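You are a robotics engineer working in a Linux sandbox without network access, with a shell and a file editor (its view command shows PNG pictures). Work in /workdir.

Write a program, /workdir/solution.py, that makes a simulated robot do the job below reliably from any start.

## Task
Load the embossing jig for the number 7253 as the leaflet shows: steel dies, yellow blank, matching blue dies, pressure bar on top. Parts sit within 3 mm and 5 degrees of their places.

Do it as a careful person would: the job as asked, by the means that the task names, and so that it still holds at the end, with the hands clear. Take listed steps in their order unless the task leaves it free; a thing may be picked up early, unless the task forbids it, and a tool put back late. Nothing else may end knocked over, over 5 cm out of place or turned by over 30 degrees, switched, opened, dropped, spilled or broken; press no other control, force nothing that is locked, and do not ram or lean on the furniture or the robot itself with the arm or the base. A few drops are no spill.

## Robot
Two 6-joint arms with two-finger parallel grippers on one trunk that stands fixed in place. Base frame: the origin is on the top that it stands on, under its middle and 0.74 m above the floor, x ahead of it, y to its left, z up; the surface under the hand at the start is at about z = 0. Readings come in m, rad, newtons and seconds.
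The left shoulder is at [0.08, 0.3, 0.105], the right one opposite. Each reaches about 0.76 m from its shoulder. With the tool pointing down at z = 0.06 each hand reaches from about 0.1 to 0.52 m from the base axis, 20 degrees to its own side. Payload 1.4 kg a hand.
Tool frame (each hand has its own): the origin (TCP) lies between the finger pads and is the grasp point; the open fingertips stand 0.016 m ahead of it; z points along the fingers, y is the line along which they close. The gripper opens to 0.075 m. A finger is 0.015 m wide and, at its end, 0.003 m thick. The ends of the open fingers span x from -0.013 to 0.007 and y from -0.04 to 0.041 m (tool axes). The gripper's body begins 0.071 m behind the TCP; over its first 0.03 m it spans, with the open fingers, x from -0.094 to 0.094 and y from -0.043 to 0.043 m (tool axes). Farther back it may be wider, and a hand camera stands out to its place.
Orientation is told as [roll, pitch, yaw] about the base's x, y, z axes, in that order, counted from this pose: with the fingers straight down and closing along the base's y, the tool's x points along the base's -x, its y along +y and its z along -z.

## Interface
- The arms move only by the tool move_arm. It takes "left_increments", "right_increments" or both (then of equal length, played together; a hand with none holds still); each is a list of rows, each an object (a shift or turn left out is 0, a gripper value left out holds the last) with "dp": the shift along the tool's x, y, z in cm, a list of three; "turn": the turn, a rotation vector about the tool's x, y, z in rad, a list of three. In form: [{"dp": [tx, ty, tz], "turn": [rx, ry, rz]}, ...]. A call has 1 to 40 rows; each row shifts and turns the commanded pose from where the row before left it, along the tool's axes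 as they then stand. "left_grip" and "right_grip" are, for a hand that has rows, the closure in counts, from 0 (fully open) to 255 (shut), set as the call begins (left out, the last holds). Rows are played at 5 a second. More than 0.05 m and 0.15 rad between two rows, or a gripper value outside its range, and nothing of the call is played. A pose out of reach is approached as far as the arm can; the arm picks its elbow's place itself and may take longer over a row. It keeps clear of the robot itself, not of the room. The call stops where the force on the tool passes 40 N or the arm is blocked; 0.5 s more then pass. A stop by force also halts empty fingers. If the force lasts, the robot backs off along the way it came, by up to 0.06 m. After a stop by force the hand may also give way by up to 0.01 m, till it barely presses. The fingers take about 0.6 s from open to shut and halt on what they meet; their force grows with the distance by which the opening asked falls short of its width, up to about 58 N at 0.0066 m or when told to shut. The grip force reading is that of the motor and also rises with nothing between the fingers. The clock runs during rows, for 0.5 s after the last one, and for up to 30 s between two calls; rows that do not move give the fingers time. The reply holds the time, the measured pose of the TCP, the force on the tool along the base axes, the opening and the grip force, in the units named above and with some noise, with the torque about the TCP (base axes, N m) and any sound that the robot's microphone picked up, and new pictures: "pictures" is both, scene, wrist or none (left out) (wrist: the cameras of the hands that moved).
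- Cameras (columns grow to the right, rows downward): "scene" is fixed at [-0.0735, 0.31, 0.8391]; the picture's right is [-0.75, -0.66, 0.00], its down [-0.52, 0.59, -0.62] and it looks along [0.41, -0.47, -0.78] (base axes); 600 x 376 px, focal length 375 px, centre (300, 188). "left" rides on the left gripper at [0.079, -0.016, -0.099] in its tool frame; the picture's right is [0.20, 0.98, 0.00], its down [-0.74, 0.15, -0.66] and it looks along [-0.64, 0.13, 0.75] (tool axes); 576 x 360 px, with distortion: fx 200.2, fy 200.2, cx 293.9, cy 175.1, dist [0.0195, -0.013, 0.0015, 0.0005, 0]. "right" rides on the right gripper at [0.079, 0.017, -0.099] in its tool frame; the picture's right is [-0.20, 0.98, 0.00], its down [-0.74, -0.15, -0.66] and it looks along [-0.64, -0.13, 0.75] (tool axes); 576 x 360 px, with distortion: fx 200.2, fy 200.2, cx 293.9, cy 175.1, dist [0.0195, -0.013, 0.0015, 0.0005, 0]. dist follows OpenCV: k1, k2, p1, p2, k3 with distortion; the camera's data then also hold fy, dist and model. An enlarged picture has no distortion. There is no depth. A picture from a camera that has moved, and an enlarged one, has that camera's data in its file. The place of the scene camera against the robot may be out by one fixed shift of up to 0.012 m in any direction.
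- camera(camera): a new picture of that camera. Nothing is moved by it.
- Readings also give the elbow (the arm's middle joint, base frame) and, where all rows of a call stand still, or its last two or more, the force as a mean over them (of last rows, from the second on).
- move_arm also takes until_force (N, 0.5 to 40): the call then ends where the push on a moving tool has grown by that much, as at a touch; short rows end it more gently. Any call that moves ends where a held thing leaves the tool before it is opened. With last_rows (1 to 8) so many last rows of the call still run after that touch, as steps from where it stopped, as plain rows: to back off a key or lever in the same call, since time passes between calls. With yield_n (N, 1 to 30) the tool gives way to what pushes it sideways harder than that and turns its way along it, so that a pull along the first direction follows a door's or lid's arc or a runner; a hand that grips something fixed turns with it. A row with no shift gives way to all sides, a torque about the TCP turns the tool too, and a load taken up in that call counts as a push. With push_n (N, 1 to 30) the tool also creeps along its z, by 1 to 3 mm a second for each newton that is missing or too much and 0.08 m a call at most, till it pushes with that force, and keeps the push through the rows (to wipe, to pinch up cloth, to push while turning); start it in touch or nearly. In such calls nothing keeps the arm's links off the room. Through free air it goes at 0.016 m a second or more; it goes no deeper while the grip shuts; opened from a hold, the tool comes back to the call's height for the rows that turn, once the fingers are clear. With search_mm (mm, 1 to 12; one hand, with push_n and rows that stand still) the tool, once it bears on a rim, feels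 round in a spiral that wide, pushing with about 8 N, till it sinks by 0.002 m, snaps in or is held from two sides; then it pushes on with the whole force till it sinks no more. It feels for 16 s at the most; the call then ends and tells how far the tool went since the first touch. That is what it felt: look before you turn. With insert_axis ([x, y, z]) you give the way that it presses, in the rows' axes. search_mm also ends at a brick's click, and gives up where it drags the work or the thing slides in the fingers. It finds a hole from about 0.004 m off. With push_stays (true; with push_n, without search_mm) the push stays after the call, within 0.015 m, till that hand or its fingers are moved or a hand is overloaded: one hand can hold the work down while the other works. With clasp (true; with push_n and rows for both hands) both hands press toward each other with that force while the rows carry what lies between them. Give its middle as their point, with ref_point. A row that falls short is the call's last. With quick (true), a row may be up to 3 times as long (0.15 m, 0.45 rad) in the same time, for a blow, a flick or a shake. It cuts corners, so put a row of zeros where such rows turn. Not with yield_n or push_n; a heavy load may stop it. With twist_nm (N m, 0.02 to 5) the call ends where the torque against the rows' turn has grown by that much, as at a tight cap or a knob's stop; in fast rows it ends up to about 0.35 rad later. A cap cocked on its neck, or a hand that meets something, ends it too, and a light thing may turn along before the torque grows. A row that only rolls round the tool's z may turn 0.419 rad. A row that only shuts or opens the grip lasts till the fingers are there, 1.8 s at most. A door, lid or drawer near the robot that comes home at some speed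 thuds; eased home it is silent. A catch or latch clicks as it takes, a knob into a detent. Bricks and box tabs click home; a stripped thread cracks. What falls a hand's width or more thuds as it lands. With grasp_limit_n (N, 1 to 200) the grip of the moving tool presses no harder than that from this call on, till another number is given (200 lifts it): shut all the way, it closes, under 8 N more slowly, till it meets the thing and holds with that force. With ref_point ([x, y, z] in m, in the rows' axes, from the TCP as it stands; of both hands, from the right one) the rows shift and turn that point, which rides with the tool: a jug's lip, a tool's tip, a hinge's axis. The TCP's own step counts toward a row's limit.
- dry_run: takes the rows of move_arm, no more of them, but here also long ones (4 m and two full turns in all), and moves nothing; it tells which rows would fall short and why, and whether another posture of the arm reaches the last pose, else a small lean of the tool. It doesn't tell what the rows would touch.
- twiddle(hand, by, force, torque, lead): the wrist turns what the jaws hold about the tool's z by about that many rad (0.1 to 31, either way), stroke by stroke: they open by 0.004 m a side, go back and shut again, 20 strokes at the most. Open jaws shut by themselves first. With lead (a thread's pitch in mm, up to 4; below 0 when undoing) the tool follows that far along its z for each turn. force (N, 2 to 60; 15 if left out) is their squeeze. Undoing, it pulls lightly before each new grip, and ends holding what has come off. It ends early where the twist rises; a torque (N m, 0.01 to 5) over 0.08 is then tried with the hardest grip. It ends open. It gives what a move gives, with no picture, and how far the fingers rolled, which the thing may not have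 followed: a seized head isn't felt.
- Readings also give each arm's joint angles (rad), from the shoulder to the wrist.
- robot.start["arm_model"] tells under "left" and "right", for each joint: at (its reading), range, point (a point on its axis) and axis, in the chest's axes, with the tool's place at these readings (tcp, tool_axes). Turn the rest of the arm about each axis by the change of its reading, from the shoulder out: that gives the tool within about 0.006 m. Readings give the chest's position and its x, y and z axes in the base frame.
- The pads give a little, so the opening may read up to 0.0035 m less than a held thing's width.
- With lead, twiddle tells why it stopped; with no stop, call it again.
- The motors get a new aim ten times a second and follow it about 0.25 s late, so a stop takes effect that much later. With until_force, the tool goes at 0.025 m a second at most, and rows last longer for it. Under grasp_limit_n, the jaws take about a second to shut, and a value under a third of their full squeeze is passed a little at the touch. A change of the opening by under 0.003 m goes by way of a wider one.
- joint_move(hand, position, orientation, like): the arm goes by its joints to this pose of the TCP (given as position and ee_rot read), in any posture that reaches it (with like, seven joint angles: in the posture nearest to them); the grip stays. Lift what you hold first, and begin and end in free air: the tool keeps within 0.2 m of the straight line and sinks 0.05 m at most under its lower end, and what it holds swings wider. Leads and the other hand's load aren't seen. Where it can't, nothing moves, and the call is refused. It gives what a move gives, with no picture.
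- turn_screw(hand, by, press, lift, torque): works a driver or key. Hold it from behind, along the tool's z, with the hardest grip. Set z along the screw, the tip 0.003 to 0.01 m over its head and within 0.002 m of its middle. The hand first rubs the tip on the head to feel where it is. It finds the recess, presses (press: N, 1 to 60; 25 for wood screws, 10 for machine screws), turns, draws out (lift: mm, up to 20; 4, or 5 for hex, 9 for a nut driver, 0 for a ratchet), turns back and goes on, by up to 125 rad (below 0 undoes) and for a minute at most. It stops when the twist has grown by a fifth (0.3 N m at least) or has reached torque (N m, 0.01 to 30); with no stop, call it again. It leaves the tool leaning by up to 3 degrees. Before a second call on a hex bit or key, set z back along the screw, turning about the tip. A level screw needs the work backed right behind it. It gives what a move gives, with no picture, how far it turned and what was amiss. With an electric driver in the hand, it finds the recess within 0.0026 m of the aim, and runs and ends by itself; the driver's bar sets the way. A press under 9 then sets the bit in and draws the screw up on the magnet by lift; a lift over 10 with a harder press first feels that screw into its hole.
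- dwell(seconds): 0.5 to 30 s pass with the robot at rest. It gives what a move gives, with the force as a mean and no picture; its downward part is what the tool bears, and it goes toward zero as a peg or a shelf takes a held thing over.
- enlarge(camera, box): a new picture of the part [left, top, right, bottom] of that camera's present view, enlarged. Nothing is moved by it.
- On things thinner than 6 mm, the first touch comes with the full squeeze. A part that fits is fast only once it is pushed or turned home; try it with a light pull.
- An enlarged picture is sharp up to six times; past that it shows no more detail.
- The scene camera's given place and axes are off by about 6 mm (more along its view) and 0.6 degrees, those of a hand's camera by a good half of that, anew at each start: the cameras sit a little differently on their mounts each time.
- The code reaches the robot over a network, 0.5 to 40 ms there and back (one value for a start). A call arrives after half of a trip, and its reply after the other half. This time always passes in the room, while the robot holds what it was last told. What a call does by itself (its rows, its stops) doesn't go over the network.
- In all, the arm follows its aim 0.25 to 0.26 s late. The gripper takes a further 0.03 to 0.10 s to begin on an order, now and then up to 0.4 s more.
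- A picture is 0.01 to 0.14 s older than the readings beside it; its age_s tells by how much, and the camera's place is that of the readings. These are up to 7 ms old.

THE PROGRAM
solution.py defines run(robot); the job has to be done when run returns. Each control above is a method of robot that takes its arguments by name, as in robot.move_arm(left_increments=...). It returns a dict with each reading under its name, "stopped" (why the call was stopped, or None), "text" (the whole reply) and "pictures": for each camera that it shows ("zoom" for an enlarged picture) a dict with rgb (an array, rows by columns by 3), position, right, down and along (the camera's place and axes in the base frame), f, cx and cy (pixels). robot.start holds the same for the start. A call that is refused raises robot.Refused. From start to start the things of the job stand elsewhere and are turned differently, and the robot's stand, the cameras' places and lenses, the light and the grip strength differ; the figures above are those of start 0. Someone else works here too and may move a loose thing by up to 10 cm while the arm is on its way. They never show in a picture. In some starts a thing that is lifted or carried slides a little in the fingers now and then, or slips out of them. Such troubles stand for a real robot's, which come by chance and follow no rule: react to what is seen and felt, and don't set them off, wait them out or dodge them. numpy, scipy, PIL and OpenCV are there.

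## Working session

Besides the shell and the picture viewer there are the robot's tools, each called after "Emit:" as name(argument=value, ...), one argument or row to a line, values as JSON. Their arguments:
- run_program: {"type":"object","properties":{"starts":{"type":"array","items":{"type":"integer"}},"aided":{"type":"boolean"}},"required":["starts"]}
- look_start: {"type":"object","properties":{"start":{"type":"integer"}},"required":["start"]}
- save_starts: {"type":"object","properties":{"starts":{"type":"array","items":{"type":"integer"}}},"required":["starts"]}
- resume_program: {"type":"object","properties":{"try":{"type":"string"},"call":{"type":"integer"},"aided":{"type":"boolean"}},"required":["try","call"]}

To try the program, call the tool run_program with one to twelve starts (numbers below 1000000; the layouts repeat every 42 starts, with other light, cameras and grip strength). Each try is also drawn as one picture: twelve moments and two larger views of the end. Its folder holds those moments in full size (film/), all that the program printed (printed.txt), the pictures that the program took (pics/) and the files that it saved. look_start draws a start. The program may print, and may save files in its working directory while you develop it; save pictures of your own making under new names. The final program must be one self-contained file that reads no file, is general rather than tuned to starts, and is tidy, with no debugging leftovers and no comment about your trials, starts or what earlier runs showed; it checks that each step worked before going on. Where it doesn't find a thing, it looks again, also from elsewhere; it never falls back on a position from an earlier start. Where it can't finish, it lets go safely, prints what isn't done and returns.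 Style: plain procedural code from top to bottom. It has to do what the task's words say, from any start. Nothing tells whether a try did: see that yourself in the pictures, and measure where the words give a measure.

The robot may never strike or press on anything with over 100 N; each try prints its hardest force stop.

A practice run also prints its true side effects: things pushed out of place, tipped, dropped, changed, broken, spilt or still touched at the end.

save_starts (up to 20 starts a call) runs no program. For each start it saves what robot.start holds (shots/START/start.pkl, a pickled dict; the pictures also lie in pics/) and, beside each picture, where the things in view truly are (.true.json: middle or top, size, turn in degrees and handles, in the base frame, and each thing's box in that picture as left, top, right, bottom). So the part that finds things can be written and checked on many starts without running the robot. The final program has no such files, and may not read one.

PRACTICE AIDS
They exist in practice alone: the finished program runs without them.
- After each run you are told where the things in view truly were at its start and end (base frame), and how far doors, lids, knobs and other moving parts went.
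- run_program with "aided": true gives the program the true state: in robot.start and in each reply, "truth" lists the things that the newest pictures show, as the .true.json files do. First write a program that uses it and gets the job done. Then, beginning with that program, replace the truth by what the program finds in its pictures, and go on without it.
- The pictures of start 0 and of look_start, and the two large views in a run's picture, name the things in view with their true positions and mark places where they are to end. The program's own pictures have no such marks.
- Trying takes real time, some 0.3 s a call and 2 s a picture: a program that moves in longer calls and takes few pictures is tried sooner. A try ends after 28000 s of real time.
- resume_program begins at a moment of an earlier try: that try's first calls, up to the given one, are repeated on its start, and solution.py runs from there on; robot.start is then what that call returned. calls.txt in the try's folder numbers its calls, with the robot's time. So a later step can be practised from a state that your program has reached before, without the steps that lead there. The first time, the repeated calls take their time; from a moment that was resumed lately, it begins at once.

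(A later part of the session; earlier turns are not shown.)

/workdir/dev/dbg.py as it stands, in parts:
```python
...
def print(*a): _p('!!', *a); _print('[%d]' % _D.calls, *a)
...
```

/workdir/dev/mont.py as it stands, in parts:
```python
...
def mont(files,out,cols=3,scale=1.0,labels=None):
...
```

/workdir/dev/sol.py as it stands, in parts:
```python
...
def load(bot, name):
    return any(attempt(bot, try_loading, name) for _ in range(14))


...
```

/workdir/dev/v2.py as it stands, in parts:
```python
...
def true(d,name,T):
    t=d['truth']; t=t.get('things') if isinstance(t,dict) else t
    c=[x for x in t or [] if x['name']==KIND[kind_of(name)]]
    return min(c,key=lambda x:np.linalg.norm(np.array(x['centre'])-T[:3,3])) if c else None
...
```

```bash
cd /workdir/dev && cat > z1.py <<'EOF'
from ld import *
import sys
L=pickle.load(open(f'../runs/{sys.argv[1]}/log.pkl','rb'))
last={}
for k,d in L:
    if k=='view' and d['truth']:
        t=d['truth']; t=t.get('things') if isinstance(t,dict) else t
        for x in t:
            if any(w in x['name'] for w in ('steel die','nylon die','plate blank','pressure bar')) and len(sys.argv)<3: continue
            key=x['name']; c=np.array(x['centre'])
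            if key not in last or np.linalg.norm(last[key][0]-c)>0.002 or abs(last[key][1]-x['yaw'])>1:
                print(d['id'],key,1000*c,x['yaw'],x['tilt'],x.get('size')); last[key]=(c,x['yaw'])
EOF
python z1.py 021_start20; grep -n "" ../runs/021_start20/dbg.txt | sed -n '1,130p' | grep -v "sight\|both\| held\|thing" | cut -c1-220
```

```text
3 embossing jig [345. -30.  36.] -90.0 0 [0.29, 0.1, 0.071]
3 reflective tape roll [ 620. -460.   13.] 180.0 0 [0.076, 0.076, 0.025]
3 wooden batten [485. 130.   9.] -90.0 0 [0.16, 0.024, 0.018]
3 reflective tape roll [ 720. -410.   13.] 180.0 0 [0.076, 0.076, 0.025]
3 reflective tape roll [ 740. -305.   13.] 180.0 0 [0.076, 0.076, 0.025]
3 reflective tape roll [ 610. -570.   13.] 180.0 0 [0.076, 0.076, 0.025]
5 reflective tape roll [ 620. -460.   13.] 180.0 0 [0.076, 0.076, 0.025]
5 reflective tape roll [ 720. -410.   13.] 180.0 0 [0.076, 0.076, 0.025]
5 reflective tape roll [ 740. -305.   13.] 180.0 0 [0.076, 0.076, 0.025]
5 reflective tape roll [ 610. -570.   13.] 180.0 0 [0.076, 0.076, 0.025]
9 printing screen [405. 690.  10.] -87.0 0 [0.19, 0.13, 0.02]
9 embossing leaflet [655. -24. 133.] -96.0 0 [0.42, 0.193, 0.265]
11 reflective tape roll [ 620. -460.   13.] 180.0 0 [0.076, 0.076, 0.025]
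17 reflective tape roll [610. 430.  13.] -180.0 0 [0.076, 0.076, 0.025]
77 reflective tape roll [ 620. -460.   13.] 180.0 0 [0.076, 0.076, 0.025]
168 reflective tape roll [610. 430.  13.] -180.0 0 [0.076, 0.076, 0.025]
168 reflective tape roll [710. 380.  13.] 180.0 0 [0.076, 0.076, 0.025]
168 reflective tape roll [620. 550.  13.] -180.0 0 [0.076, 0.076, 0.025]
174 reflective tape roll [610. 430.  13.] -180.0 0 [0.076, 0.076, 0.025]
174 reflective tape roll [710. 380.  13.] 180.0 0 [0.076, 0.076, 0.025]
174 reflective tape roll [620. 550.  13.] -180.0 0 [0.076, 0.076, 0.025]
179 reflective tape roll [610. 430.  13.] -180.0 0 [0.076, 0.076, 0.025]
179 reflective tape roll [710. 380.  13.] 180.0 0 [0.076, 0.076, 0.025]
179 reflective tape roll [620. 550.  13.] -180.0 0 [0.076, 0.076, 0.025]
182 reflective tape roll [610. 430.  13.] -180.0 0 [0.076, 0.076, 0.025]
182 reflective tape roll [710. 380.  13.] 180.0 0 [0.076, 0.076, 0.025]
182 reflective tape roll [620. 550.  13.] -180.0 0 [0.076, 0.076, 0.025]
185 reflective tape roll [610. 430.  13.] -180.0 0 [0.076, 0.076, 0.025]
185 reflective tape roll [710. 380.  13.] 180.0 0 [0.076, 0.076, 0.025]
197 reflective tape roll [610. 430.  13.] -180.0 0 [0.076, 0.076, 0.025]
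203 reflective tape roll [710. 380.  13.] 180.0 0 [0.076, 0.076, 0.025]
208 reflective tape roll [610. 430.  13.] -180.0 0 [0.076, 0.076, 0.025]
208 reflective tape roll [710. 380.  13.] 180.0 0 [0.076, 0.076, 0.025]
211 reflective tape roll [610. 430.  13.] -180.0 0 [0.076, 0.076, 0.025]
219 reflective tape roll [710. 380.  13.] 180.0 0 [0.076, 0.076, 0.025]
225 reflective tape roll [610. 430.  13.] -180.0 0 [0.076, 0.076, 0.025]
225 reflective tape roll [710. 380.  13.] 180.0 0 [0.076, 0.076, 0.025]
230 reflective tape roll [610. 430.  13.] -180.0 0 [0.076, 0.076, 0.025]
230 reflective tape roll [710. 380.  13.] 180.0 0 [0.076, 0.076, 0.025]
233 reflective tape roll [610. 430.  13.] -180.0 0 [0.076, 0.076, 0.025]
233 reflective tape roll [710. 380.  13.] 180.0 0 [0.076, 0.076, 0.025]
236 reflective tape roll [610. 430.  13.] -180.0 0 [0.076, 0.076, 0.025]
241 reflective tape roll [710. 380.  13.] 180.0 0 [0.076, 0.076, 0.025]
247 reflective tape roll [610. 430.  13.] -180.0 0 [0.076, 0.076, 0.025]
247 reflective tape roll [710. 380.  13.] 180.0 0 [0.076, 0.076, 0.025]
252 reflective tape roll [610. 430.  13.] -180.0 0 [0.076, 0.076, 0.025]
252 reflective tape roll [710. 380.  13.] 180.0 0 [0.076, 0.076, 0.025]
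254 reflective tape roll [610. 430.  13.] -180.0 0 [0.076, 0.076, 0.025]
254 reflective tape roll [710. 380.  13.] 180.0 0 [0.076, 0.076, 0.025]
257 reflective tape roll [610. 430.  13.] -180.0 0 [0.076, 0.076, 0.025]
257 reflective tape roll [710. 380.  13.] 180.0 0 [0.076, 0.076, 0.025]
287 reflective tape roll [610. 430.  13.] -180.0 0 [0.076, 0.076, 0.025]
345 reflective tape roll [710. 380.  13.] 180.0 0 [0.076, 0.076, 0.025]
352 reflective tape roll [610. 430.  13.] -180.0 0 [0.076, 0.076, 0.025]
352 reflective tape roll [710. 380.  13.] 180.0 0 [0.076, 0.076, 0.025]
357 reflective tape roll [610. 430.  13.] -180.0 0 [0.076, 0.076, 0.025]
357 reflective tape roll [710. 380.  13.] 180.0 0 [0.076, 0.076, 0.025]
360 reflective tape roll [610. 430.  13.] -180.0 0 [0.076, 0.076, 0.025]
360 reflective tape roll [710. 380.  13.] 180.0 0 [0.076, 0.076, 0.025]
445 reflective tape roll [610. 430.  13.] -180.0 0 [0.076, 0.076, 0.025]
451 reflective tape roll [620. 550.  13.] -180.0 0 [0.076, 0.076, 0.025]
456 reflective tape roll [610. 430.  13.] -180.0 0 [0.076, 0.076, 0.025]
456 reflective tape roll [620. 550.  13.] -180.0 0 [0.076, 0.076, 0.025]
458 reflective tape roll [610. 430.  13.] -180.0 0 [0.076, 0.076, 0.025]
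458 reflective tape roll [620. 550.  13.] -180.0 0 [0.076, 0.076, 0.025]
461 reflective tape roll [610. 430.  13.] -180.0 0 [0.076, 0.076, 0.025]
461 reflective tape roll [620. 550.  13.] -180.0 0 [0.076, 0.076, 0.025]
484 reflective tape roll [ 740. -305.   13.] 180.0 0 [0.076, 0.076, 0.025]
493 reflective tape roll [610. 430.  13.] -180.0 0 [0.076, 0.076, 0.025]
493 reflective tape roll [710. 380.  13.] 180.0 0 [0.076, 0.076, 0.025]
493 reflective tape roll [620. 550.  13.] -180.0 0 [0.076, 0.076, 0.025]
495 reflective tape roll [610. 430.  13.] -180.0 0 [0.076, 0.076, 0.025]
495 reflective tape roll [710. 380.  13.] 180.0 0 [0.076, 0.076, 0.025]
495 reflective tape roll [620. 550.  13.] -180.0 0 [0.076, 0.076, 0.025]
500 reflective tape roll [610. 430.  13.] -180.0 0 [0.076, 0.076, 0.025]
500 reflective tape roll [710. 380.  13.] 180.0 0 [0.076, 0.076, 0.025]
500 reflective tape roll [620. 550.  13.] -180.0 0 [0.076, 0.076, 0.025]
505 reflective tape roll [610. 430.  13.] -180.0 0 [0.076, 0.076, 0.025]
505 reflective tape roll [710. 380.  13.] 180.0 0 [0.076, 0.076, 0.025]
505 reflective tape roll [620. 550.  13.] -180.0 0 [0.076, 0.076, 0.025]
507 reflective tape roll [610. 430.  13.] -180.0 0 [0.076, 0.076, 0.025]
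507 reflective tape roll [710. 380.  13.] 180.0 0 [0.076, 0.076, 0.025]
507 reflective tape roll [620. 550.  13.] -180.0 0 [0.076, 0.076, 0.025]
509 reflective tape roll [610. 430.  13.] -180.0 0 [0.076, 0.076, 0.025]
509 reflective tape roll [710. 380.  13.] 180.0 0 [0.076, 0.076, 0.025]
509 reflective tape roll [620. 550.  13.] -180.0 0 [0.076, 0.076, 0.025]
512 reflective tape roll [610. 430.  13.] -180.0 0 [0.076, 0.076, 0.025]
512 reflective tape roll [710. 380.  13.] 180.0 0 [0.076, 0.076, 0.025]
512 reflective tape roll [620. 550.  13.] -180.0 0 [0.076, 0.076, 0.025]
516 reflective tape roll [610. 430.  13.] -180.0 0 [0.076, 0.076, 0.025]
524 reflective tape roll [ 740. -305.   13.] 180.0 0 [0.076, 0.076, 0.025]
526 reflective tape roll [610. 430.  13.] -180.0 0 [0.076, 0.076, 0.025]
532 reflective tape roll [ 740. -305.   13.] 180.0 0 [0.076, 0.076, 0.025]
532 reflective tape roll [610. 430.  13.] -180.0 0 [0.076, 0.076, 0.025]
537 reflective tape roll [ 740. -305.   13.] 180.0 0 [0.076, 0.076, 0.025]
537 reflective tape roll [610. 430.  13.] -180.0 0 [0.076, 0.076, 0.025]
539 reflective tape roll [ 740. -305.   13.] 180.0 0 [0.076, 0.076, 0.025]
539 reflective tape roll [610. 430.  13.] -180.0 0 [0.076, 0.076, 0.025]
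541 reflective tape roll [ 740. -305.   13.] 180.0 0 [0.076, 0.076, 0.025]
541 reflective tape roll [610. 430.  13.] -180.0 0 [0.076, 0.076, 0.025]
545 reflective tape roll [ 740. -305.   13.] 180.0 0 [0.076, 0.076, 0.025]
552 reflective tape roll [610. 430.  13.] -180.0 0 [0.076, 0.076, 0.025]
558 reflective tape roll [ 740. -305.   13.] 180.0 0 [0.076, 0.076, 0.025]
558 reflective tape roll [610. 430.  13.] -180.0 0 [0.076, 0.076, 0.025]
561 reflective tape roll [ 740. -305.   13.] 180.0 0 [0.076, 0.076, 0.025]
561 reflective tape roll [610. 430.  13.] -180.0 0 [0.076, 0.076, 0.025]
564 reflective tape roll [ 740. -305.   13.] 180.0 0 [0.076, 0.076, 0.025]
564 reflective tape roll [610. 430.  13.] -180.0 0 [0.076, 0.076, 0.025]
568 reflective tape roll [ 740. -305.   13.] 180.0 0 [0.076, 0.076, 0.025]
570 reflective tape roll [610. 430.  13.] -180.0 0 [0.076, 0.076, 0.025]
577 reflective tape roll [ 740. -305.   13.] 180.0 0 [0.076, 0.076, 0.025]
577 reflective tape roll [610. 430.  13.] -180.0 0 [0.076, 0.076, 0.025]
582 reflective tape roll [ 740. -305.   13.] 180.0 0 [0.076, 0.076, 0.025]
582 reflective tape roll [610. 430.  13.] -180.0 0 [0.076, 0.076, 0.025]
584 reflective tape roll [ 740. -305.   13.] 180.0 0 [0.076, 0.076, 0.025]
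584 reflective tape roll [610. 430.  13.] -180.0 0 [0.076, 0.076, 0.025]
586 reflective tape roll [ 740. -305.   13.] 180.0 0 [0.076, 0.076, 0.025]
586 reflective tape roll [610. 430.  13.] -180.0 0 [0.076, 0.076, 0.025]
590 reflective tape roll [ 740. -305.   13.] 180.0 0 [0.076, 0.076, 0.025]
599 reflective tape roll [610. 430.  13.] -180.0 0 [0.076, 0.076, 0.025]
605 reflective tape roll [ 740. -305.   13.] 180.0 0 [0.076, 0.076, 0.025]
605 reflective tape roll [610. 430.  13.] -180.0 0 [0.076, 0.076, 0.025]
608 reflective tape roll [ 740. -305.   13.] 180.0 0 [0.076, 0.076, 0.025]
608 reflective tape roll [610. 430.  13.] -180.0 0 [0.076, 0.076, 0.025]
611 reflective tape roll [ 740. -305.   13.] 180.0 0 [0.076, 0.076, 0.025]
611 reflective tape roll [610. 430.  13.] -180.0 0 [0.076, 0.076, 0.025]
615 reflective tape roll [ 740. -305.   13.] 180.0 0 [0.076, 0.076, 0.025]
624 reflective tape roll [610. 430.  13.] -180.0 0 [0.076, 0.076, 0.025]
629 reflective tape roll [ 740. -305.   13.] 180.0 0 [0.076, 0.076, 0.025]
641 reflective tape roll [610. 430.  13.] -180.0 0 [0.076, 0.076, 0.025]
646 reflective tape roll [ 740. -305.   13.] 180.0 0 [0.076, 0.076, 0.025]
646 reflective tape roll [610. 430.  13.] -180.0 0 [0.076, 0.076, 0.025]
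653 reflective tape roll [ 740. -305.   13.] 180.0 0 [0.076, 0.076, 0.025]
653 reflective tape roll [610. 430.  13.] -180.0 0 [0.076, 0.076, 0.025]
655 reflective tape roll [ 740. -305.   13.] 180.0 0 [0.076, 0.076, 0.025]
655 reflective tape roll [610. 430.  13.] -180.0 0 [0.076, 0.076, 0.025]
657 reflective tape roll [ 740. -305.   13.] 180.0 0 [0.076, 0.076, 0.025]
657 reflective tape roll [610. 430.  13.] -180.0 0 [0.076, 0.076, 0.025]
663 reflective tape roll [ 740. -305.   13.] 180.0 0 [0.076, 0.076, 0.025]
670 reflective tape roll [610. 430.  13.] -180.0 0 [0.076, 0.076, 0.025]
675 reflective tape roll [ 740. -305.   13.] 180.0 0 [0.076, 0.076, 0.025]
675 reflective tape roll [610. 430.  13.] -180.0 0 [0.076, 0.076, 0.025]
677 reflective tape roll [ 740. -305.   13.] 180.0 0 [0.076, 0.076, 0.025]
677 reflective tape roll [610. 430.  13.] -180.0 0 [0.076, 0.076, 0.025]
680 reflective tape roll [ 740. -305.   13.] 180.0 0 [0.076, 0.076, 0.025]
680 reflective tape roll [610. 430.  13.] -180.0 0 [0.076, 0.076, 0.025]
683 reflective tape roll [ 740. -305.   13.] 180.0 0 [0.076, 0.076, 0.025]
793 reflective tape roll [ 620. -460.   13.] 180.0 0 [0.076, 0.076, 0.025]
793 reflective tape roll [ 610. -570.   13.] 180.0 0 [0.076, 0.076, 0.025]
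793 reflective tape roll [ 710. -530.   13.] 180.0 0 [0.076, 0.076, 0.025]
793 reflective tape roll [ 720. -410.   13.] 180.0 0 [0.076, 0.076, 0.025]
799 reflective tape roll [ 620. -460.   13.] 180.0 0 [0.076, 0.076, 0.025]
799 reflective tape roll [ 610. -570.   13.] 180.0 0 [0.076, 0.076, 0.025]
799 reflective tape roll [ 710. -530.   13.] 180.0 0 [0.076, 0.076, 0.025]
799 reflective tape roll [ 720. -410.   13.] 180.0 0 [0.076, 0.076, 0.025]
804 reflective tape roll [ 620. -460.   13.] 180.0 0 [0.076, 0.076, 0.025]
804 reflective tape roll [ 610. -570.   13.] 180.0 0 [0.076, 0.076, 0.025]
804 reflective tape roll [ 710. -530.   13.] 180.0 0 [0.076, 0.076, 0.025]
804 reflective tape roll [ 720. -410.   13.] 180.0 0 [0.076, 0.076, 0.025]
807 reflective tape roll [ 620. -460.   13.] 180.0 0 [0.076, 0.076, 0.025]
807 reflective tape roll [ 610. -570.   13.] 180.0 0 [0.076, 0.076, 0.025]
807 reflective tape roll [ 710. -530.   13.] 180.0 0 [0.076, 0.076, 0.025]
807 reflective tape roll [ 720. -410.   13.] 180.0 0 [0.076, 0.076, 0.025]
810 reflective tape roll [ 620. -460.   13.] 180.0 0 [0.076, 0.076, 0.025]
810 reflective tape roll [ 610. -570.   13.] 180.0 0 [0.076, 0.076, 0.025]
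810 reflective tape roll [ 710. -530.   13.] 180.0 0 [0.076, 0.076, 0.025]
810 reflective tape roll [ 720. -410.   13.] 180.0 0 [0.076, 0.076, 0.025]
823 reflective tape roll [ 620. -460.   13.] 180.0 0 [0.076, 0.076, 0.025]
823 reflective tape roll [ 610. -570.   13.] 180.0 0 [0.076, 0.076, 0.025]
823 reflective tape roll [ 710. -530.   13.] 180.0 0 [0.076, 0.076, 0.025]
823 reflective tape roll [ 720. -410.   13.] 180.0 0 [0.076, 0.076, 0.025]
829 reflective tape roll [ 620. -460.   13.] 180.0 0 [0.076, 0.076, 0.025]
829 reflective tape roll [ 610. -570.   13.] 180.0 0 [0.076, 0.076, 0.025]
829 reflective tape roll [ 710. -530.   13.] 180.0 0 [0.076, 0.076, 0.025]
829 reflective tape roll [ 720. -410.   13.] 180.0 0 [0.076, 0.076, 0.025]
834 reflective tape roll [ 620. -460.   13.] 180.0 0 [0.076, 0.076, 0.025]
834 reflective tape roll [ 610. -570.   13.] 180.0 0 [0.076, 0.076, 0.025]
834 reflective tape roll [ 710. -530.   13.] 180.0 0 [0.076, 0.076, 0.025]
834 reflective tape roll [ 720. -410.   13.] 180.0 0 [0.076, 0.076, 0.025]
837 reflective tape roll [ 620. -460.   13.] 180.0 0 [0.076, 0.076, 0.025]
837 reflective tape roll [ 610. -570.   13.] 180.0 0 [0.076, 0.076, 0.025]
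837 reflective tape roll [ 710. -530.   13.] 180.0 0 [0.076, 0.076, 0.025]
837 reflective tape roll [ 720. -410.   13.] 180.0 0 [0.076, 0.076, 0.025]
1:[  5   10] mount left [  82.9  -17.8 -103.4]
2:[ 11   22] mount right [  82.1   17.5 -104.5]
3:[ 36   69] calib left [ 0.  -0.3 -0.1  0.3  1.3 -3.5  1.1 -0.2] [ 0.8 -6.6  1.9] [344.9 -30.    4.9] r[-0.1  1.1] y-90.4
4:[ 50  100] calib right [-0.6 -0.6  0.3 -0.  -1.2 -1.7  0.8 -0.2] [ 0.9  5.1 -1.2] [349.6 -29.2   6.1] r[-0.   0.8] y-89.7
16:[ 85  167] survey found 11
17:[ 85  167] === LOAD steel 7 call 85
18:[ 87  173] GRASP steel 7 left cost 0.0 span 32 z-axis [   0.    0. -100.] at [193.1   9.8   0. ] r[-0.  0.] y-78.0
25:[104  199] !! The steel 7 has slipped out of the fingers.
26:[111  213]  NEAR left steel 7 none TRUE[212 4 z0 y-99 t0] q0.22
27:[117  227]  NEAR left steel 7 none TRUE[212 4 z0 y-99 t0] q0.22
28:[120  232]  NEAR scene steel 7 [205.7  26.7   0. ] r[0. 0.] y-98.9 tilt 0 TRUE[212 4 z0 y-99 t0] q0.96
29:[121  234] GRASP steel 7 left cost 0.4 span 32 z-axis [  0.   17.4 -98.5] at [205.7  26.7   0. ] r[0. 0.] y-98.9
39:[165  291] SEATED steel 7 [-0.2  0.5 -0.7] r[ 0.9 -0.4] y-0.1 q0.91 jig [349.2 -30.5   5.3] r[0.1 0. ] y-89.7 TRUE[345 -30 z0 y-90 t0]
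40:[165  291] === LOAD steel 2 call 165
41:[166  293] GRASP steel 2 left cost 0.0 span 32 z-axis [   0.    0. -100.] at [291.6 261.1   0. ] r[ 0. -0.] y41.0
47:[194  332]  aside
48:[195  333] GRASP steel 2 left cost 0.4 span 32 z-axis [  0.   17.4 -98.5] at [290.6 239.3   0. ] r[-0. -0.] y-30.0
55:[213  354] !! The steel 2 has slipped out of the fingers.
56:[216  359]  NEAR left steel 2 [315.4 210.6   0.4] r[ 0.4 -0.3] y-40.6 tilt 1 TRUE[313 209 z0 y-41 t0] q0.90
57:[217  361] GRASP steel 2 left cost 0.0 span 32 z-axis [   0.    0. -100.] at [315.4 210.6   0.4] r[ 0.4 -0.3] y-40.6
64:[235  382] !! The steel 2 has slipped out of the fingers.
65:[238  387]  NEAR left steel 2 [350.8 183.2   0.2] r[ 0.5 -1.1] y10.2 tilt 1 TRUE[348 182 z0 y10 t0] q0.88
66:[239  388] GRASP steel 2 left cost 0.2 span 32 z-axis [  0.   17.4 -98.5] at [350.8 183.2   0.2] r[ 0.5 -1.1] y10.2
73:[269  433]  aside
74:[272  443] GRASP steel 2 right cost 0.4 span 32 z-axis [  0.   17.4 -98.5] at [260.7 149.5   0. ] r[-0. -0.] y-30.1
80:[293  465] !! The fingers have not got down beside the steel 2.
81:[295  468] GRASP steel 2 right cost 1.5 span 32 z-axis [  0.   34.2 -94. ] at [265.7 154.5   0.8] r[-0. -0.] y-30.0
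91:[341  527] SEATED steel 2 [ 0.   0.6 -0.4] r[0.5 0.1] y0.1 q0.95 jig [349.4 -30.2   5.7] r[-0.3  0. ] y-89.7 TRUE[345 -30 z0 y-90 t0]
92:[341  527] === LOAD steel 5 call 341
93:[343  534] GRASP steel 5 left cost 2.0 span 68 z-axis [   0.    0. -100.] at [425.  119.5   0. ] r[0. 0.] y-171.6
99:[372  582]  aside
100:[374  589] GRASP steel 5 right cost 0.0 span 32 z-axis [   0.    0. -100.] at [230.3  28.9   0. ] r[-0.  0.] y-120.0
105:[393  615] !! The steel 5 has slipped out of the fingers.
106:[397  623]  NEAR right steel 5 [227.8  33.2   0.7] r[-0.7  0.3] y-119.5 tilt 1 TRUE[225 31 z0 y-120 t0] q0.89
107:[398  624] GRASP steel 5 right cost 0.4 span 32 z-axis [  0.   17.4 -98.5] at [227.8  33.2   0.7] r[-0.7  0.3] y-119.5
116:[441  686] SEATED steel 5 [ 0.4  0.7 -0.6] r[0.7 0.4] y0.1 q0.93 jig [348.9 -30.2   4.8] r[-0.1  0.1] y-89.7 TRUE[345 -30 z0 y-90 t0]
117:[441  686] === LOAD steel 3 call 441
118:[443  691] GRASP steel 3 left cost 1.5 span 32 z-axis [  0.   34.2 -94. ] at [216.8 363.2   0. ] r[0. 0.] y-110.1
130:[490  754] SEATED steel 3 [ 0.1 -0.4  0.1] r[0.3 0.3] y-0.0 q0.91 jig [350.4 -28.5   5.1] r[0.1 0.1] y-89.5 TRUE[345 -30 z0 y-90 t0]
```

```bash
cd /workdir/runs/021_start20 && ls film | head -20; ls; cd /workdir/dev; cat mont.py; grep -n "" ../runs/021_start20/dbg.txt | sed -n '208,400p' | grep -v "sight\|both\| held\|thing" | cut -c1-220
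```

```text
00_0s.png
01_40s.png
02_85s.png
03_127s.png
04_179s.png
05_253s.png
06_316s.png
07_448s.png
08_616s.png
09_762s.png
10_892s.png
11_1038s.png
calls.txt
dbg.txt
film
film.png
floor.png
log.pkl
pics
printed.txt
solution.py
state_blank.pkl
state_blue2.pkl
state_blue3.pkl
state_blue5.pkl
state_blue7.pkl
state_end.pkl
state_steel2.pkl
state_steel3.pkl
state_steel5.pkl
state_steel7.pkl
import sys,cv2,numpy as np
def mont(files,out,cols=3,scale=1.0,labels=None):
    ims=[cv2.imread(f) if isinstance(f,str) else f for f in files]
    ims=[cv2.resize(i,None,fx=scale,fy=scale,interpolation=cv2.INTER_AREA if scale<1 else cv2.INTER_CUBIC) for i in ims]
    h=max(i.shape[0] for i in ims);w=max(i.shape[1] for i in ims)
    rows=(len(ims)+cols-1)//cols
    M=np.zeros((rows*h,cols*w,3),np.uint8)
    for k,i in enumerate(ims):
        r,c=divmod(k,cols); M[r*h:r*h+i.shape[0],c*w:c*w+i.shape[1]]=i
        t=labels[k] if labels else (files[k][-28:] if isinstance(files[k],str) else str(k))
        cv2.putText(M,t,(c*w+3,r*h+12),0,0.4,(0,255,255),1)
    cv2.imwrite(out,M)
if __name__=='__main__':
    mont(sys.argv[4:],sys.argv[1],int(sys.argv[2]),float(sys.argv[3]))
208:[717  992] === LOAD blue 7 call 717
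209:[718  993] dry right hand would fall short: row 20 (row 20: the arm would meet the robot's body; short by 0.066 m and 0.0 rad; no clear posture reaches the last pose from here; it does with the tool turned by [-0.24
210:[719  994] dry right hand would fall short: row 19, 20 (row 19: the arm would meet the robot's body; short by 0.012 m and 0.0 rad; no clear posture reaches the last pose from here; it does with the tool turned by [0
211:[720  994] GRASP blue 7 right cost 2.2 span 68 z-axis [ 17.4  -0.  -98.5] at [ 173.6 -278.6    0. ] r[0. 0.] y-112.6
217:[749 1035]  aside
218:[751 1040] GRASP blue 7 left cost 0.0 span 32 z-axis [   0.    0. -100.] at [229.7 -29.7   0. ] r[-0. -0.] y-90.1
227:[789 1098] SEATED blue 7 [-0.1 -0.2  0.8] r[-0.4  0.4] y0.1 q0.90 jig [348.3 -30.2   4.9] r[0.  0.1] y-89.8 TRUE[345 -30 z0 y-90 t0]
228:[789 1098] === LOAD blue 2 call 789
229:[791 1103] GRASP blue 2 right cost 0.0 span 32 z-axis [   0.    0. -100.] at [ 314.2 -453.     0. ] r[ 0. -0.] y0.8
235:[820 1144]  aside
236:[821 1145] GRASP blue 2 right cost 0.4 span 32 z-axis [  0.   17.4 -98.5] at [ 320.8 -450.6    0. ] r[-0. -0.] y-60.1
245:[861 1215] SEATED blue 2 [-0.  -1.   0.5] r[ 0.4 -0.2] y-0.2 q0.71 jig [349.5 -30.8   5.3] r[-0.   0.2] y-89.7 TRUE[345 -30 z0 y-90 t0]
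246:[861 1215] === LOAD blue 5 call 861
247:[862 1217] GRASP blue 5 right cost 0.0 span 32 z-axis [   0.    0. -100.] at [ 208.9 -118.8    0. ] r[0. 0.] y-160.0
256:[900 1275] SEATED blue 5 [-0.1 -0.7  1.1] r[ 0.1 -0.8] y-0.2 q0.72 jig [347.3 -30.2   4.9] r[0.1 0.1] y-89.6 TRUE[345 -30 z0 y-90 t0]
257:[900 1275] === LOAD blue 3 call 900
258:[901 1277] GRASP blue 3 right cost 0.0 span 32 z-axis [   0.    0. -100.] at [ 348.3 -308.4    0. ] r[ 0. -0.] y-150.0
259:[901 1277] BUDGET
260:[901 1277] end
```

```bash
cd /workdir/dev; python mont.py o1.png 3 0.9 ../runs/021_start20/film/{00,04,06,07,08,09}_*.png; python - <<'EOF'
import cv2,glob,numpy as np
fs=sorted(glob.glob('/workdir/runs/021_start20/film/*.png')); print(cv2.imread(fs[0]).shape)
EOF
```

```text
(400, 640, 3)
```

View /workdir/dev/o1.png

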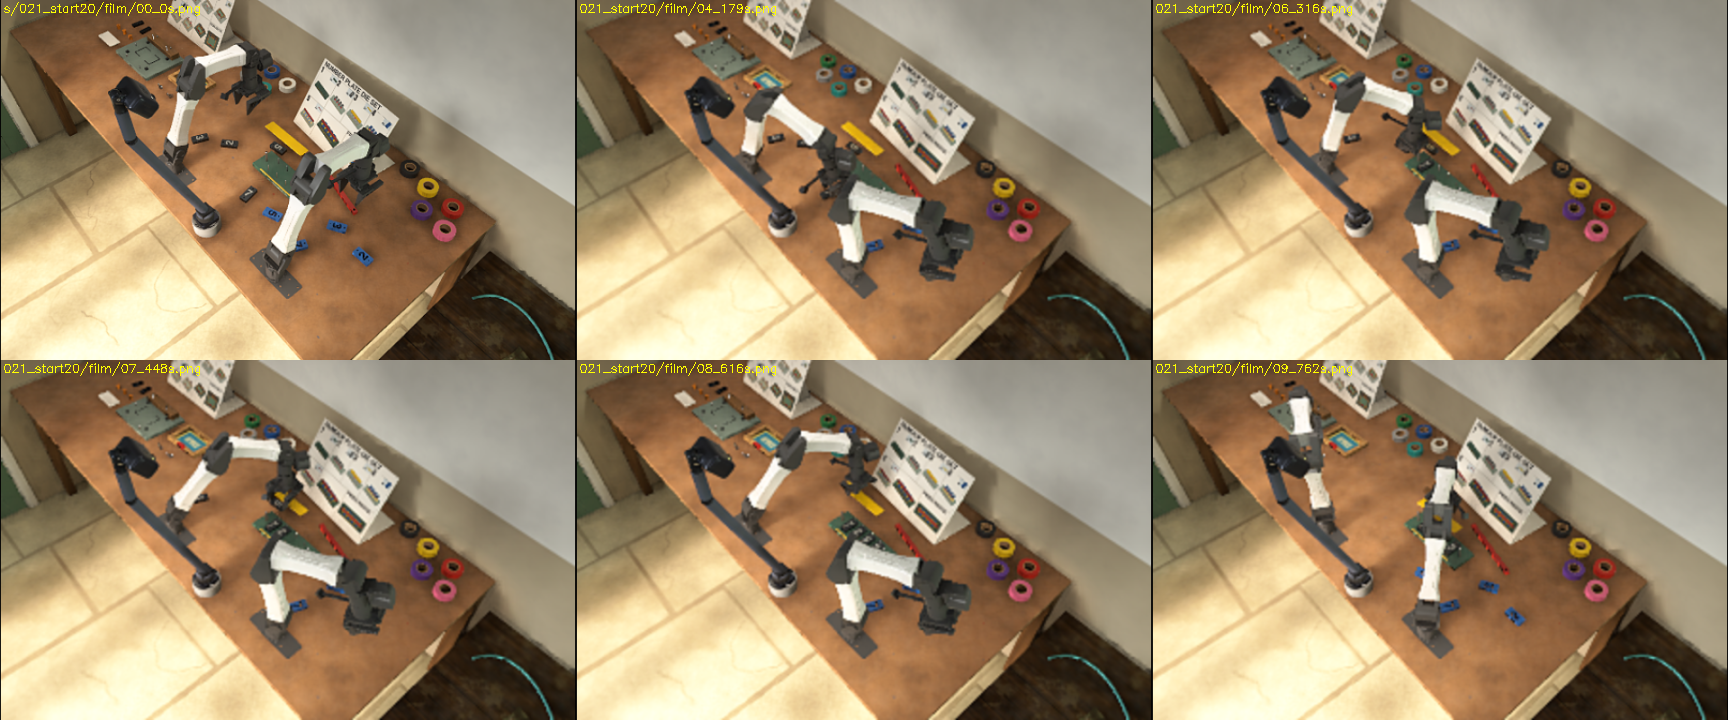

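```bash
cd /workdir/dev; python - <<'EOF'
import cv2,glob,numpy as np
fs=sorted(glob.glob('/workdir/runs/021_start20/film/*.png')); ims=[cv2.imread(f,0) for f in fs]
for (x,y) in ((385,85),(405,110)):
  t=ims[3][y-14:y+14,x-14:x+14]
  print([ (f.split('_')[-1][:-4],tuple(np.array(cv2.minMaxLoc(cv2.matchTemplate(i[y-30:y+30,x-30:x+30],t,cv2.TM_CCOEFF_NORMED))[3]).__sub__(16).tolist())) for f,i in zip(fs,ims)])
EOF
awk 'NR>=338 && NR<=375' ../runs/021_start20/calls.txt | cut -c1-60 | awk 'NR%4==1'; sed -n '92,100p' ../runs/021_start20/dbg.txt | cut -c1-200
```

```text
[('0s', (0, 0)), ('40s', (0, 0)), ('85s', (0, 0)), ('127s', (0, 0)), ('179s', (0, 0)), ('253s', (0, 0)), ('316s', (0, 0)), ('448s', (0, 0)), ('616s', (0, 0)), ('762s', (0, 0)), ('892s', (0, 0)), ('1038s', (0, 0))]
[('0s', (0, 0)), ('40s', (0, 0)), ('85s', (0, 0)), ('127s', (0, 0)), ('179s', (0, 0)), ('253s', (0, 0)), ('316s', (0, 0)), ('448s', (0, 0)), ('616s', (0, 0)), ('762s', (0, 0)), ('892s', (0, 0)), ('1038s', (0, 0))]
338 415.5 s move_arm
342 425.5 s move_arm
346 432.6 s move_arm
350 436.4 s move_arm
354 439.2 s move_arm
358 443.1 s move_arm
362 452.6 s move_arm
366 455.4 s move_arm
370 461.3 s move_arm
374 472.8 s dry_run
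[341  527] === LOAD steel 5 call 341
[343  534] GRASP steel 5 left cost 2.0 span 68 z-axis [   0.    0. -100.] at [425.  119.5   0. ] r[0. 0.] y-171.6
[345  540]  sight [432.1 117.9  -0.9] r[ 0. -0.] y-172.2 TRUE[430 117 z0 y-172 t0] tool [11.8 -2.2 63. ] q0.88
[352  547]  sight [432.4 119.6  -0.8] r[0. 0.] y-172.1 TRUE[430 117 z0 y-172 t0] tool [ 1.8  1.8 38.2] q0.78
[357  552]  sight [433.4 119.8  -1.4] r[0. 0.] y-171.9 TRUE[430 117 z0 y-172 t0] tool [ 2.5 -0.4 19.2] q0.69
[360  557]  held [-4.3  0.3 17.9] n [   2.   -0. -100.] True w67.5
[363  569]  held [-3.6  0.  17.2] n [  -1.   -0. -100.] True w67.5
[372  582]  aside
[374  589] GRASP steel 5 right cost 0.0 span 32 z-axis [   0.    0. -100.] at [230.3  28.9   0. ] r[-0.  0.] y-120.0
```

```bash
cd /workdir/dev; python - <<'EOF'
import cv2,glob,numpy as np
from mont import mont
fs=sorted(glob.glob('/workdir/runs/021_start20/film/*.png'))
mont([cv2.imread(fs[i])[40:220,290:470] for i in (3,6,7,8,9,11)],'o1.png',6,1.6,[fs[i][-12:] for i in (3,6,7,8,9,11)])
EOF
grep -i -n "leaflet" ../runs/021_start20/*.txt | head -5
```

```text
(no output)
```

View /workdir/dev/o1.png

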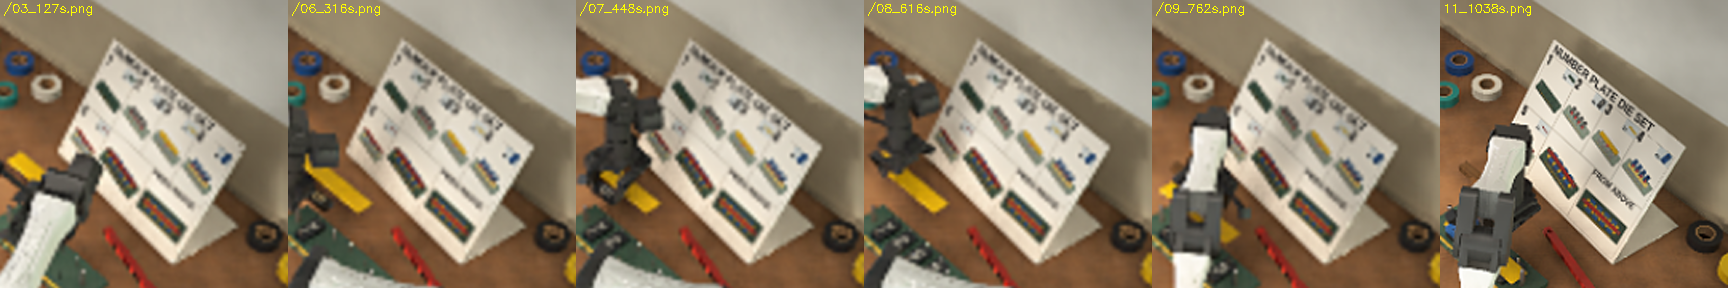

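```bash
cd /workdir/dev; python - <<'EOF'
import cv2,glob,numpy as np,json
from mont import mont
fs=sorted(glob.glob('/workdir/runs/021_start20/film/*.png'))
mont([cv2.imread(fs[i])[40:220,290:470] for i in (0,1,2,3)],'o1.png',4,2,[fs[i][-12:] for i in (0,1,2,3)])
for f in glob.glob('/workdir/shots/20/pics/*true.json'):
    t=json.load(open(f)); t=t.get('things') if isinstance(t,dict) else t
    print(f,[x for x in t if 'leaflet' in x['name']])
EOF
head -12 ../runs/021_start20/calls.txt
```

```text
/workdir/shots/20/pics/000_scene.true.json []
/workdir/shots/20/pics/000_right.true.json []
/workdir/shots/20/pics/000_left.true.json []
1 2.5 s move_arm
2 8.7 s move_arm
3 8.7 s enlarge
4 10.5 s move_arm
5 10.5 s enlarge
6 14.1 s move_arm
7 16.6 s move_arm
8 22.8 s move_arm
9 22.8 s enlarge
10 24.5 s move_arm
11 24.6 s enlarge
12 28.1 s move_arm
```

View /workdir/dev/o1.png

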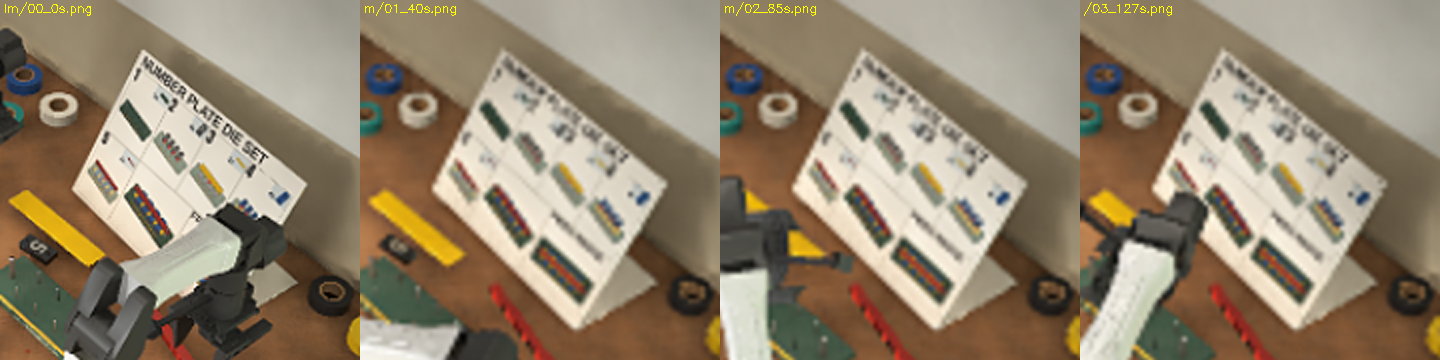

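```bash
cd /workdir; cp solution.py dev/solution_dbg_021.py; cat > solution.py <<'EOF'
def run(robot):
    robot.dwell(seconds=1)
    robot.camera(camera='scene')
EOF
```

```text
(no output)
```

Emit:
run_program(
  starts=[20],
)

```text
start 20: the program ran to its end; ended at 2 s after 2 calls; force stops 0; side effects: none; picture: runs/022_start20/film.png
truly, at the start (base frame, m): embossing jig middle [0.345, -0.03, 0.036], turned -90.0 degrees; plate blank middle [0.485, 0.13, 0.019], turned -90.0 degrees; pressure bar middle [0.465, -0.186, 0.007], turned -105.0 degrees; steel die middle [0.194, 0.012, 0.008], turned -78.0 degrees; steel die middle [0.297, 0.264, 0.008], turned 40.0 degrees; steel die middle [0.43, 0.117, 0.008], turned -172.0 degrees; steel die middle [0.224, 0.368, 0.008], turned -111.0 degrees; nylon die middle [0.181, -0.276, 0.007], turned -113.0 degrees; nylon die middle [0.321, -0.452, 0.007], turned 0.0 degrees; nylon die middle [0.203, -0.117, 0.007], turned -161.0 degrees; nylon die middle [0.34, -0.308, 0.007], turned -150.0 degrees; wooden batten middle [0.485, 0.13, 0.009], turned -90.0 degrees; reflective tape roll middle [0.61, 0.43, 0.013], turned -180.0 degrees; reflective tape roll middle [0.62, -0.46, 0.013], turned 180.0 degrees; reflective tape roll middle [0.71, 0.38, 0.013], turned 180.0 degrees; reflective tape roll middle [0.62, 0.55, 0.013], turned -180.0 degrees
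truly, at the end (base frame, m): embossing jig middle [0.345, -0.03, 0.036], turned -90.0 degrees; plate blank middle [0.485, 0.13, 0.019], turned -90.0 degrees; pressure bar middle [0.465, -0.186, 0.007], turned -105.0 degrees; steel die middle [0.194, 0.012, 0.008], turned -78.0 degrees; steel die middle [0.297, 0.264, 0.008], turned 40.0 degrees; steel die middle [0.43, 0.117, 0.008], turned -172.0 degrees; steel die middle [0.224, 0.368, 0.008], turned -111.0 degrees; nylon die middle [0.181, -0.276, 0.007], turned -113.0 degrees; nylon die middle [0.321, -0.452, 0.007], turned 0.0 degrees; nylon die middle [0.203, -0.117, 0.007], turned -161.0 degrees; nylon die middle [0.34, -0.308, 0.007], turned -150.0 degrees; wooden batten middle [0.485, 0.13, 0.009], turned -90.0 degrees; reflective tape roll middle [0.61, 0.43, 0.013], turned -180.0 degrees; reflective tape roll middle [0.62, -0.46, 0.013], turned 180.0 degrees; reflective tape roll middle [0.71, 0.38, 0.013], turned 180.0 degrees; reflective tape roll middle [0.62, 0.55, 0.013], turned -180.0 degrees
```

```bash
cd /workdir/dev; python - <<'EOF'
import glob,json,numpy as np
rows=[]
for s in range(32):
    seen={}
    for f in glob.glob(f'/workdir/shots/{s}/pics/*true.json'):
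        t=json.load(open(f)); t=t.get('things') if isinstance(t,dict) else t
        for x in t:
            if any(w in x['name'] for w in ('steel die','nylon die','plate blank','pressure bar','jig')): seen[tuple(x['centre'])]=x
    for c,x in seen.items():
        d=min((np.array(c[:2])-[0.06,0.3*k] for k in (1,-1)),key=np.linalg.norm); r=np.linalg.norm(d)
        ax=(x['yaw']+(90 if 'die' in x['name'] else 0)-np.degrees(np.arctan2(d[1],d[0]))+90)%180-90
        rows.append((r,s,x['name'],c[:2],x['yaw'],round(ax),len(seen)))
for r in sorted(rows,reverse=True)[:22]: print('%.3f'%r[0],*r[1:])
print([ (r[1],r[-1]) for r in rows if r[-1]<11 and 'jig' in r[2]])
EOF
```

```text
0.684 21 steel die (0.739, 0.216) 90.0 7 11
0.677 11 steel die (0.732, 0.216) 52.0 -31 11
0.645 21 steel die (0.686, 0.456) 116.0 12 11
0.637 27 steel die (0.696, 0.326) 173.0 81 10
0.628 10 steel die (0.688, 0.311) 76.0 -15 11
0.586 17 steel die (0.64, 0.381) 14.0 -84 11
0.578 4 nylon die (0.539, -0.624) 55.0 -1 11
0.562 7 steel die (0.544, 0.015) -12.0 -72 11
0.558 26 nylon die (0.605, -0.418) 61.0 -17 11
0.554 31 steel die (0.535, -0.015) 153.0 32 11
0.552 4 steel die (0.555, -0.055) 148.0 32 11
0.552 4 nylon die (0.368, -0.758) -10.0 -44 11
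0.552 17 plate blank (0.601, 0.192) -115.0 76 11
0.537 15 plate blank (0.538, -0.055) -88.0 65 11
0.534 26 pressure bar (0.555, -0.101) -34.0 -56 11
0.531 30 plate blank (0.517, 0.03) -89.0 -58 11
0.527 21 plate blank (0.578, 0.203) -142.0 49 11
0.525 10 plate blank (0.539, 0.086) -132.0 72 11
0.523 27 steel die (0.56, 0.454) -94.0 -21 10
0.520 28 plate blank (0.53, 0.077) -93.0 -68 11
0.519 16 pressure bar (0.539, -0.101) -40.0 -63 11
0.517 0 plate blank (0.518, 0.061) -85.0 -57 11
[(3, 10), (27, 10)]
```

```bash
cd /workdir/runs; for s in 11 21; do grep -v "sight\|both\| held" 021_start$s/dbg.txt | cut -c1-150 | awk '!s[substr($0,11,40)]++' | head -32; done; cd ../dev; python mont.py o1.png 2 1.5 ../runs/021_start11/floor.png ../runs/021_start21/floor.png
```

```text
[  7   12] mount left [  83.3  -16.8 -104.2]
[ 15   28] mount right [  84.    13.8 -103.5]
[ 34   70] calib left [ 0.2  0.1  1.3  5.1 -1.4 -0.5  0.9 -0.1] [26.2  2.4  1.3] [458.3 217.    5.7] r[0.2 0.2] y45.8
[ 48  101] calib right [-0.7 -0.1  0.1 -2.2 -0.4 -3.7  0.8 -0.2] [-9.9  1.2 -4. ] [462.1 217.4   5.1] r[-0.1 -0.3] y46.8
[ 75  152]   thing jig [462.1 217.4   5.1] r[-0.1 -0.3] y46.8
[ 75  152]   thing blank [513.  125.4  18. ] r[-0. -0.] y130.1
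[ 75  152]   thing blue 3 [199.8  41.5   0. ] r[ 0. -0.] y-115.0
[ 75  152]   thing blue 5 [265.   97.2   0. ] r[-0. -0.] y-86.5
[ 75  152]   thing blue 7 [88.7 81.8  0. ] r[ 0. -0.] y-33.2
[ 75  152]   thing steel 2 [378.7 299.    0. ] r[-0. -0.] y128.3
[ 75  152]   thing steel 7 [252.  274.6   0. ] r[-0.  0.] y-148.0
[ 75  152]   thing steel 3 [286.1 397.3   0. ] r[0. 0.] y-32.2
[ 75  152]   thing bar [305. -46.   0.] r[-0.  0.] y166.5
[ 75  152]   thing blue 2 [ 196.4 -215.7    0. ] r[ 0. -0.] y-116.1
[ 75  152]   thing steel 5 [739.5 206.4   0. ] r[-0. -0.] y50.0
[ 75  152] survey found 11
[ 75  152] === LOAD steel 7 call 75
[ 77  158] GRASP steel 7 left cost 0.0 span 32 z-axis [   0.    0. -100.] at [252.  274.6   0. ] r[-0.  0.] y-148.0
[104  204]  aside
[105  206] dry left hand would fall short: row 11, 12, 13, 14, 15, 16, 17, 18, 19, 20 (row 11: the arm would meet the robot's body; short by 0.002 m a
[106  207] dry left hand would fall short: row 10, 11, 12, 13, 14, 15, 16, 17, 18, 19, 20 (row 10: the arm would meet the robot's body; short by 0.001
[108  209] dry left hand would fall short: row 9, 10, 11, 12, 13, 14, 15, 16, 17, 18, 19, 20 (row 9: the arm would meet the robot's body; short by 0.0
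[109  209] dry left hand would fall short: row 12, 13, 14 (row 12: the arm would meet the robot's body; short by 0.001 m and 0.07 rad; another posture
[110  210] GRASP steel 7 left cost 0.2 span 32 z-axis [ -0.  -17.4 -98.5] at [259.8 270.3   0. ] r[0. 0.] y150.1
[190  334] SEATED steel 7 [-0.1 -0.3 -0.3] r[ 0.4 -0.5] y0.3 q0.99 jig [460.  219.1   5.5] r[-0.4 -0.1] y46.9 TRUE[457 219 z0 y48 t0]
[190  334] === LOAD steel 2 call 190
[191  336] GRASP steel 2 left cost 0.0 span 32 z-axis [   0.    0. -100.] at [378.7 299.    0. ] r[-0. -0.] y128.3
[234  391] SEATED steel 2 [-0.  -0.8 -0.6] r[0.1 0.1] y-0.1 q0.98 jig [459.6 219.4   5.2] r[-0.2  0.1] y46.8 TRUE[457 219 z0 y48 t0]
[234  391] === LOAD steel 5 call 234
[234  391] !! No hand can take the steel 5 where it lies.
[241  405]  NEAR scene steel 5 none TRUE[732 216 z0 y52 t0] q0.13
[250  424]  NEAR left steel 5 [737.  207.4   0. ] r[0. 0.] y50.1 tilt 0 TRUE[732 216 z0 y52 t0] q0.98
[  7   13] mount left [  77.2  -17.4 -102.3]
[ 15   28] mount right [  76.    17.  -105.4]
[ 32   62] calib left [-0.  -0.4  0.7 -0.3  0.8  4.4  0.7 -0.2] [1.3 1.4 0.3] [356.  222.9   5.7] r[-0.7 -0.6] y-152.0
[ 46   91] calib right [-1.   0.6  1.6  2.3 -0.1 -4.1  0.9 -0.1] [20.1  6.7  2.7] [349.3 213.6   6.4] r[0.1 0. ] y-153.1
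[119  241]   thing jig [349.3 213.6   6.4] r[0.1 0. ] y-153.1
[119  241]   thing bar [402.9  -8.7   0. ] r[ 0. -0.] y107.5
[119  241]   thing blue 5 [203.4  41.6   0. ] r[ 0. -0.] y33.8
[119  241]   thing blue 3 [ 96.3 139.7   0. ] r[ 0. -0.] y59.2
[119  241]   thing steel 2 [432.8 402.3   0. ] r[-0. -0.] y-164.6
[119  241]   thing blank [576.4 196.2  18. ] r[-0. -0.] y127.6
[119  241]   thing steel 5 [535.6 288.8   0. ] r[-0. -0.] y101.9
[119  241]   thing steel 3 [688.9 449.7   0. ] r[-0. -0.] y115.6
[119  241]   thing steel 7 [739.  206.5   0. ] r[-0.  0.] y89.3
[119  241]   thing blue 2 [ 146.  -210.8    0. ] r[-0.  0.] y82.2
[119  241] survey found 10
[119  241] === LOAD steel 7 call 119
[119  241] !! No hand can take the steel 7 where it lies.
[122  247]  NEAR right steel 7 [756.4 217.2   0. ] r[ 0. -0.] y89.2 tilt 0 TRUE[739 216 z0 y90 t0] q0.99
[125  253]  NEAR right steel 7 [756.4 217.1   0. ] r[ 0. -0.] y89.2 tilt 0 TRUE[739 216 z0 y90 t0] q0.99
[128  258]  NEAR right steel 7 [756.4 217.    0. ] r[-0.  0.] y89.2 tilt 0 TRUE[739 216 z0 y90 t0] q1.00
[131  264]  NEAR right steel 7 [756.4 216.9   0. ] r[0. 0.] y89.2 tilt 0 TRUE[739 216 z0 y90 t0] q1.00
[134  269]  NEAR right steel 7 [756.4 216.7   0. ] r[-0.  0.] y89.2 tilt 0 TRUE[739 216 z0 y90 t0] q1.00
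[137  275]  NEAR right steel 7 [756.4 216.6   0. ] r[ 0. -0.] y89.2 tilt 0 TRUE[739 216 z0 y90 t0] q0.99
[140  281]  NEAR right steel 7 [756.3 216.5   0. ] r[-0.  0.] y89.2 tilt 0 TRUE[739 216 z0 y90 t0] q0.99
[143  286]  NEAR right steel 7 [756.3 216.4  -0. ] r[ 0. -0.] y89.2 tilt 0 TRUE[739 216 z0 y90 t0] q0.99
[146  291]  NEAR right steel 7 [756.3 216.3   0. ] r[-0.  0.] y89.2 tilt 0 TRUE[739 216 z0 y90 t0] q1.00
[149  296]  NEAR right steel 7 [756.3 216.2   0. ] r[ 0. -0.] y89.2 tilt 0 TRUE[739 216 z0 y90 t0] q1.00
[152  302]  NEAR right steel 7 [756.3 216.1   0. ] r[-0. -0.] y89.2 tilt 0 TRUE[739 216 z0 y90 t0] q1.00
[155  307]  NEAR right steel 7 [756.3 216.    0. ] r[-0.  0.] y89.2 tilt 0 TRUE[739 216 z0 y90 t0] q0.99
[158  312]  NEAR right steel 7 [756.2 216.    0. ] r[-0.  0.] y89.2 tilt 0 TRUE[739 216 z0 y90 t0] q1.00
[159  316] !! Not done: steel 7, steel 2, steel 5, steel 3, blank, blue 7, blue 2, blue 5, blue 3, bar.
[159  316] end
```

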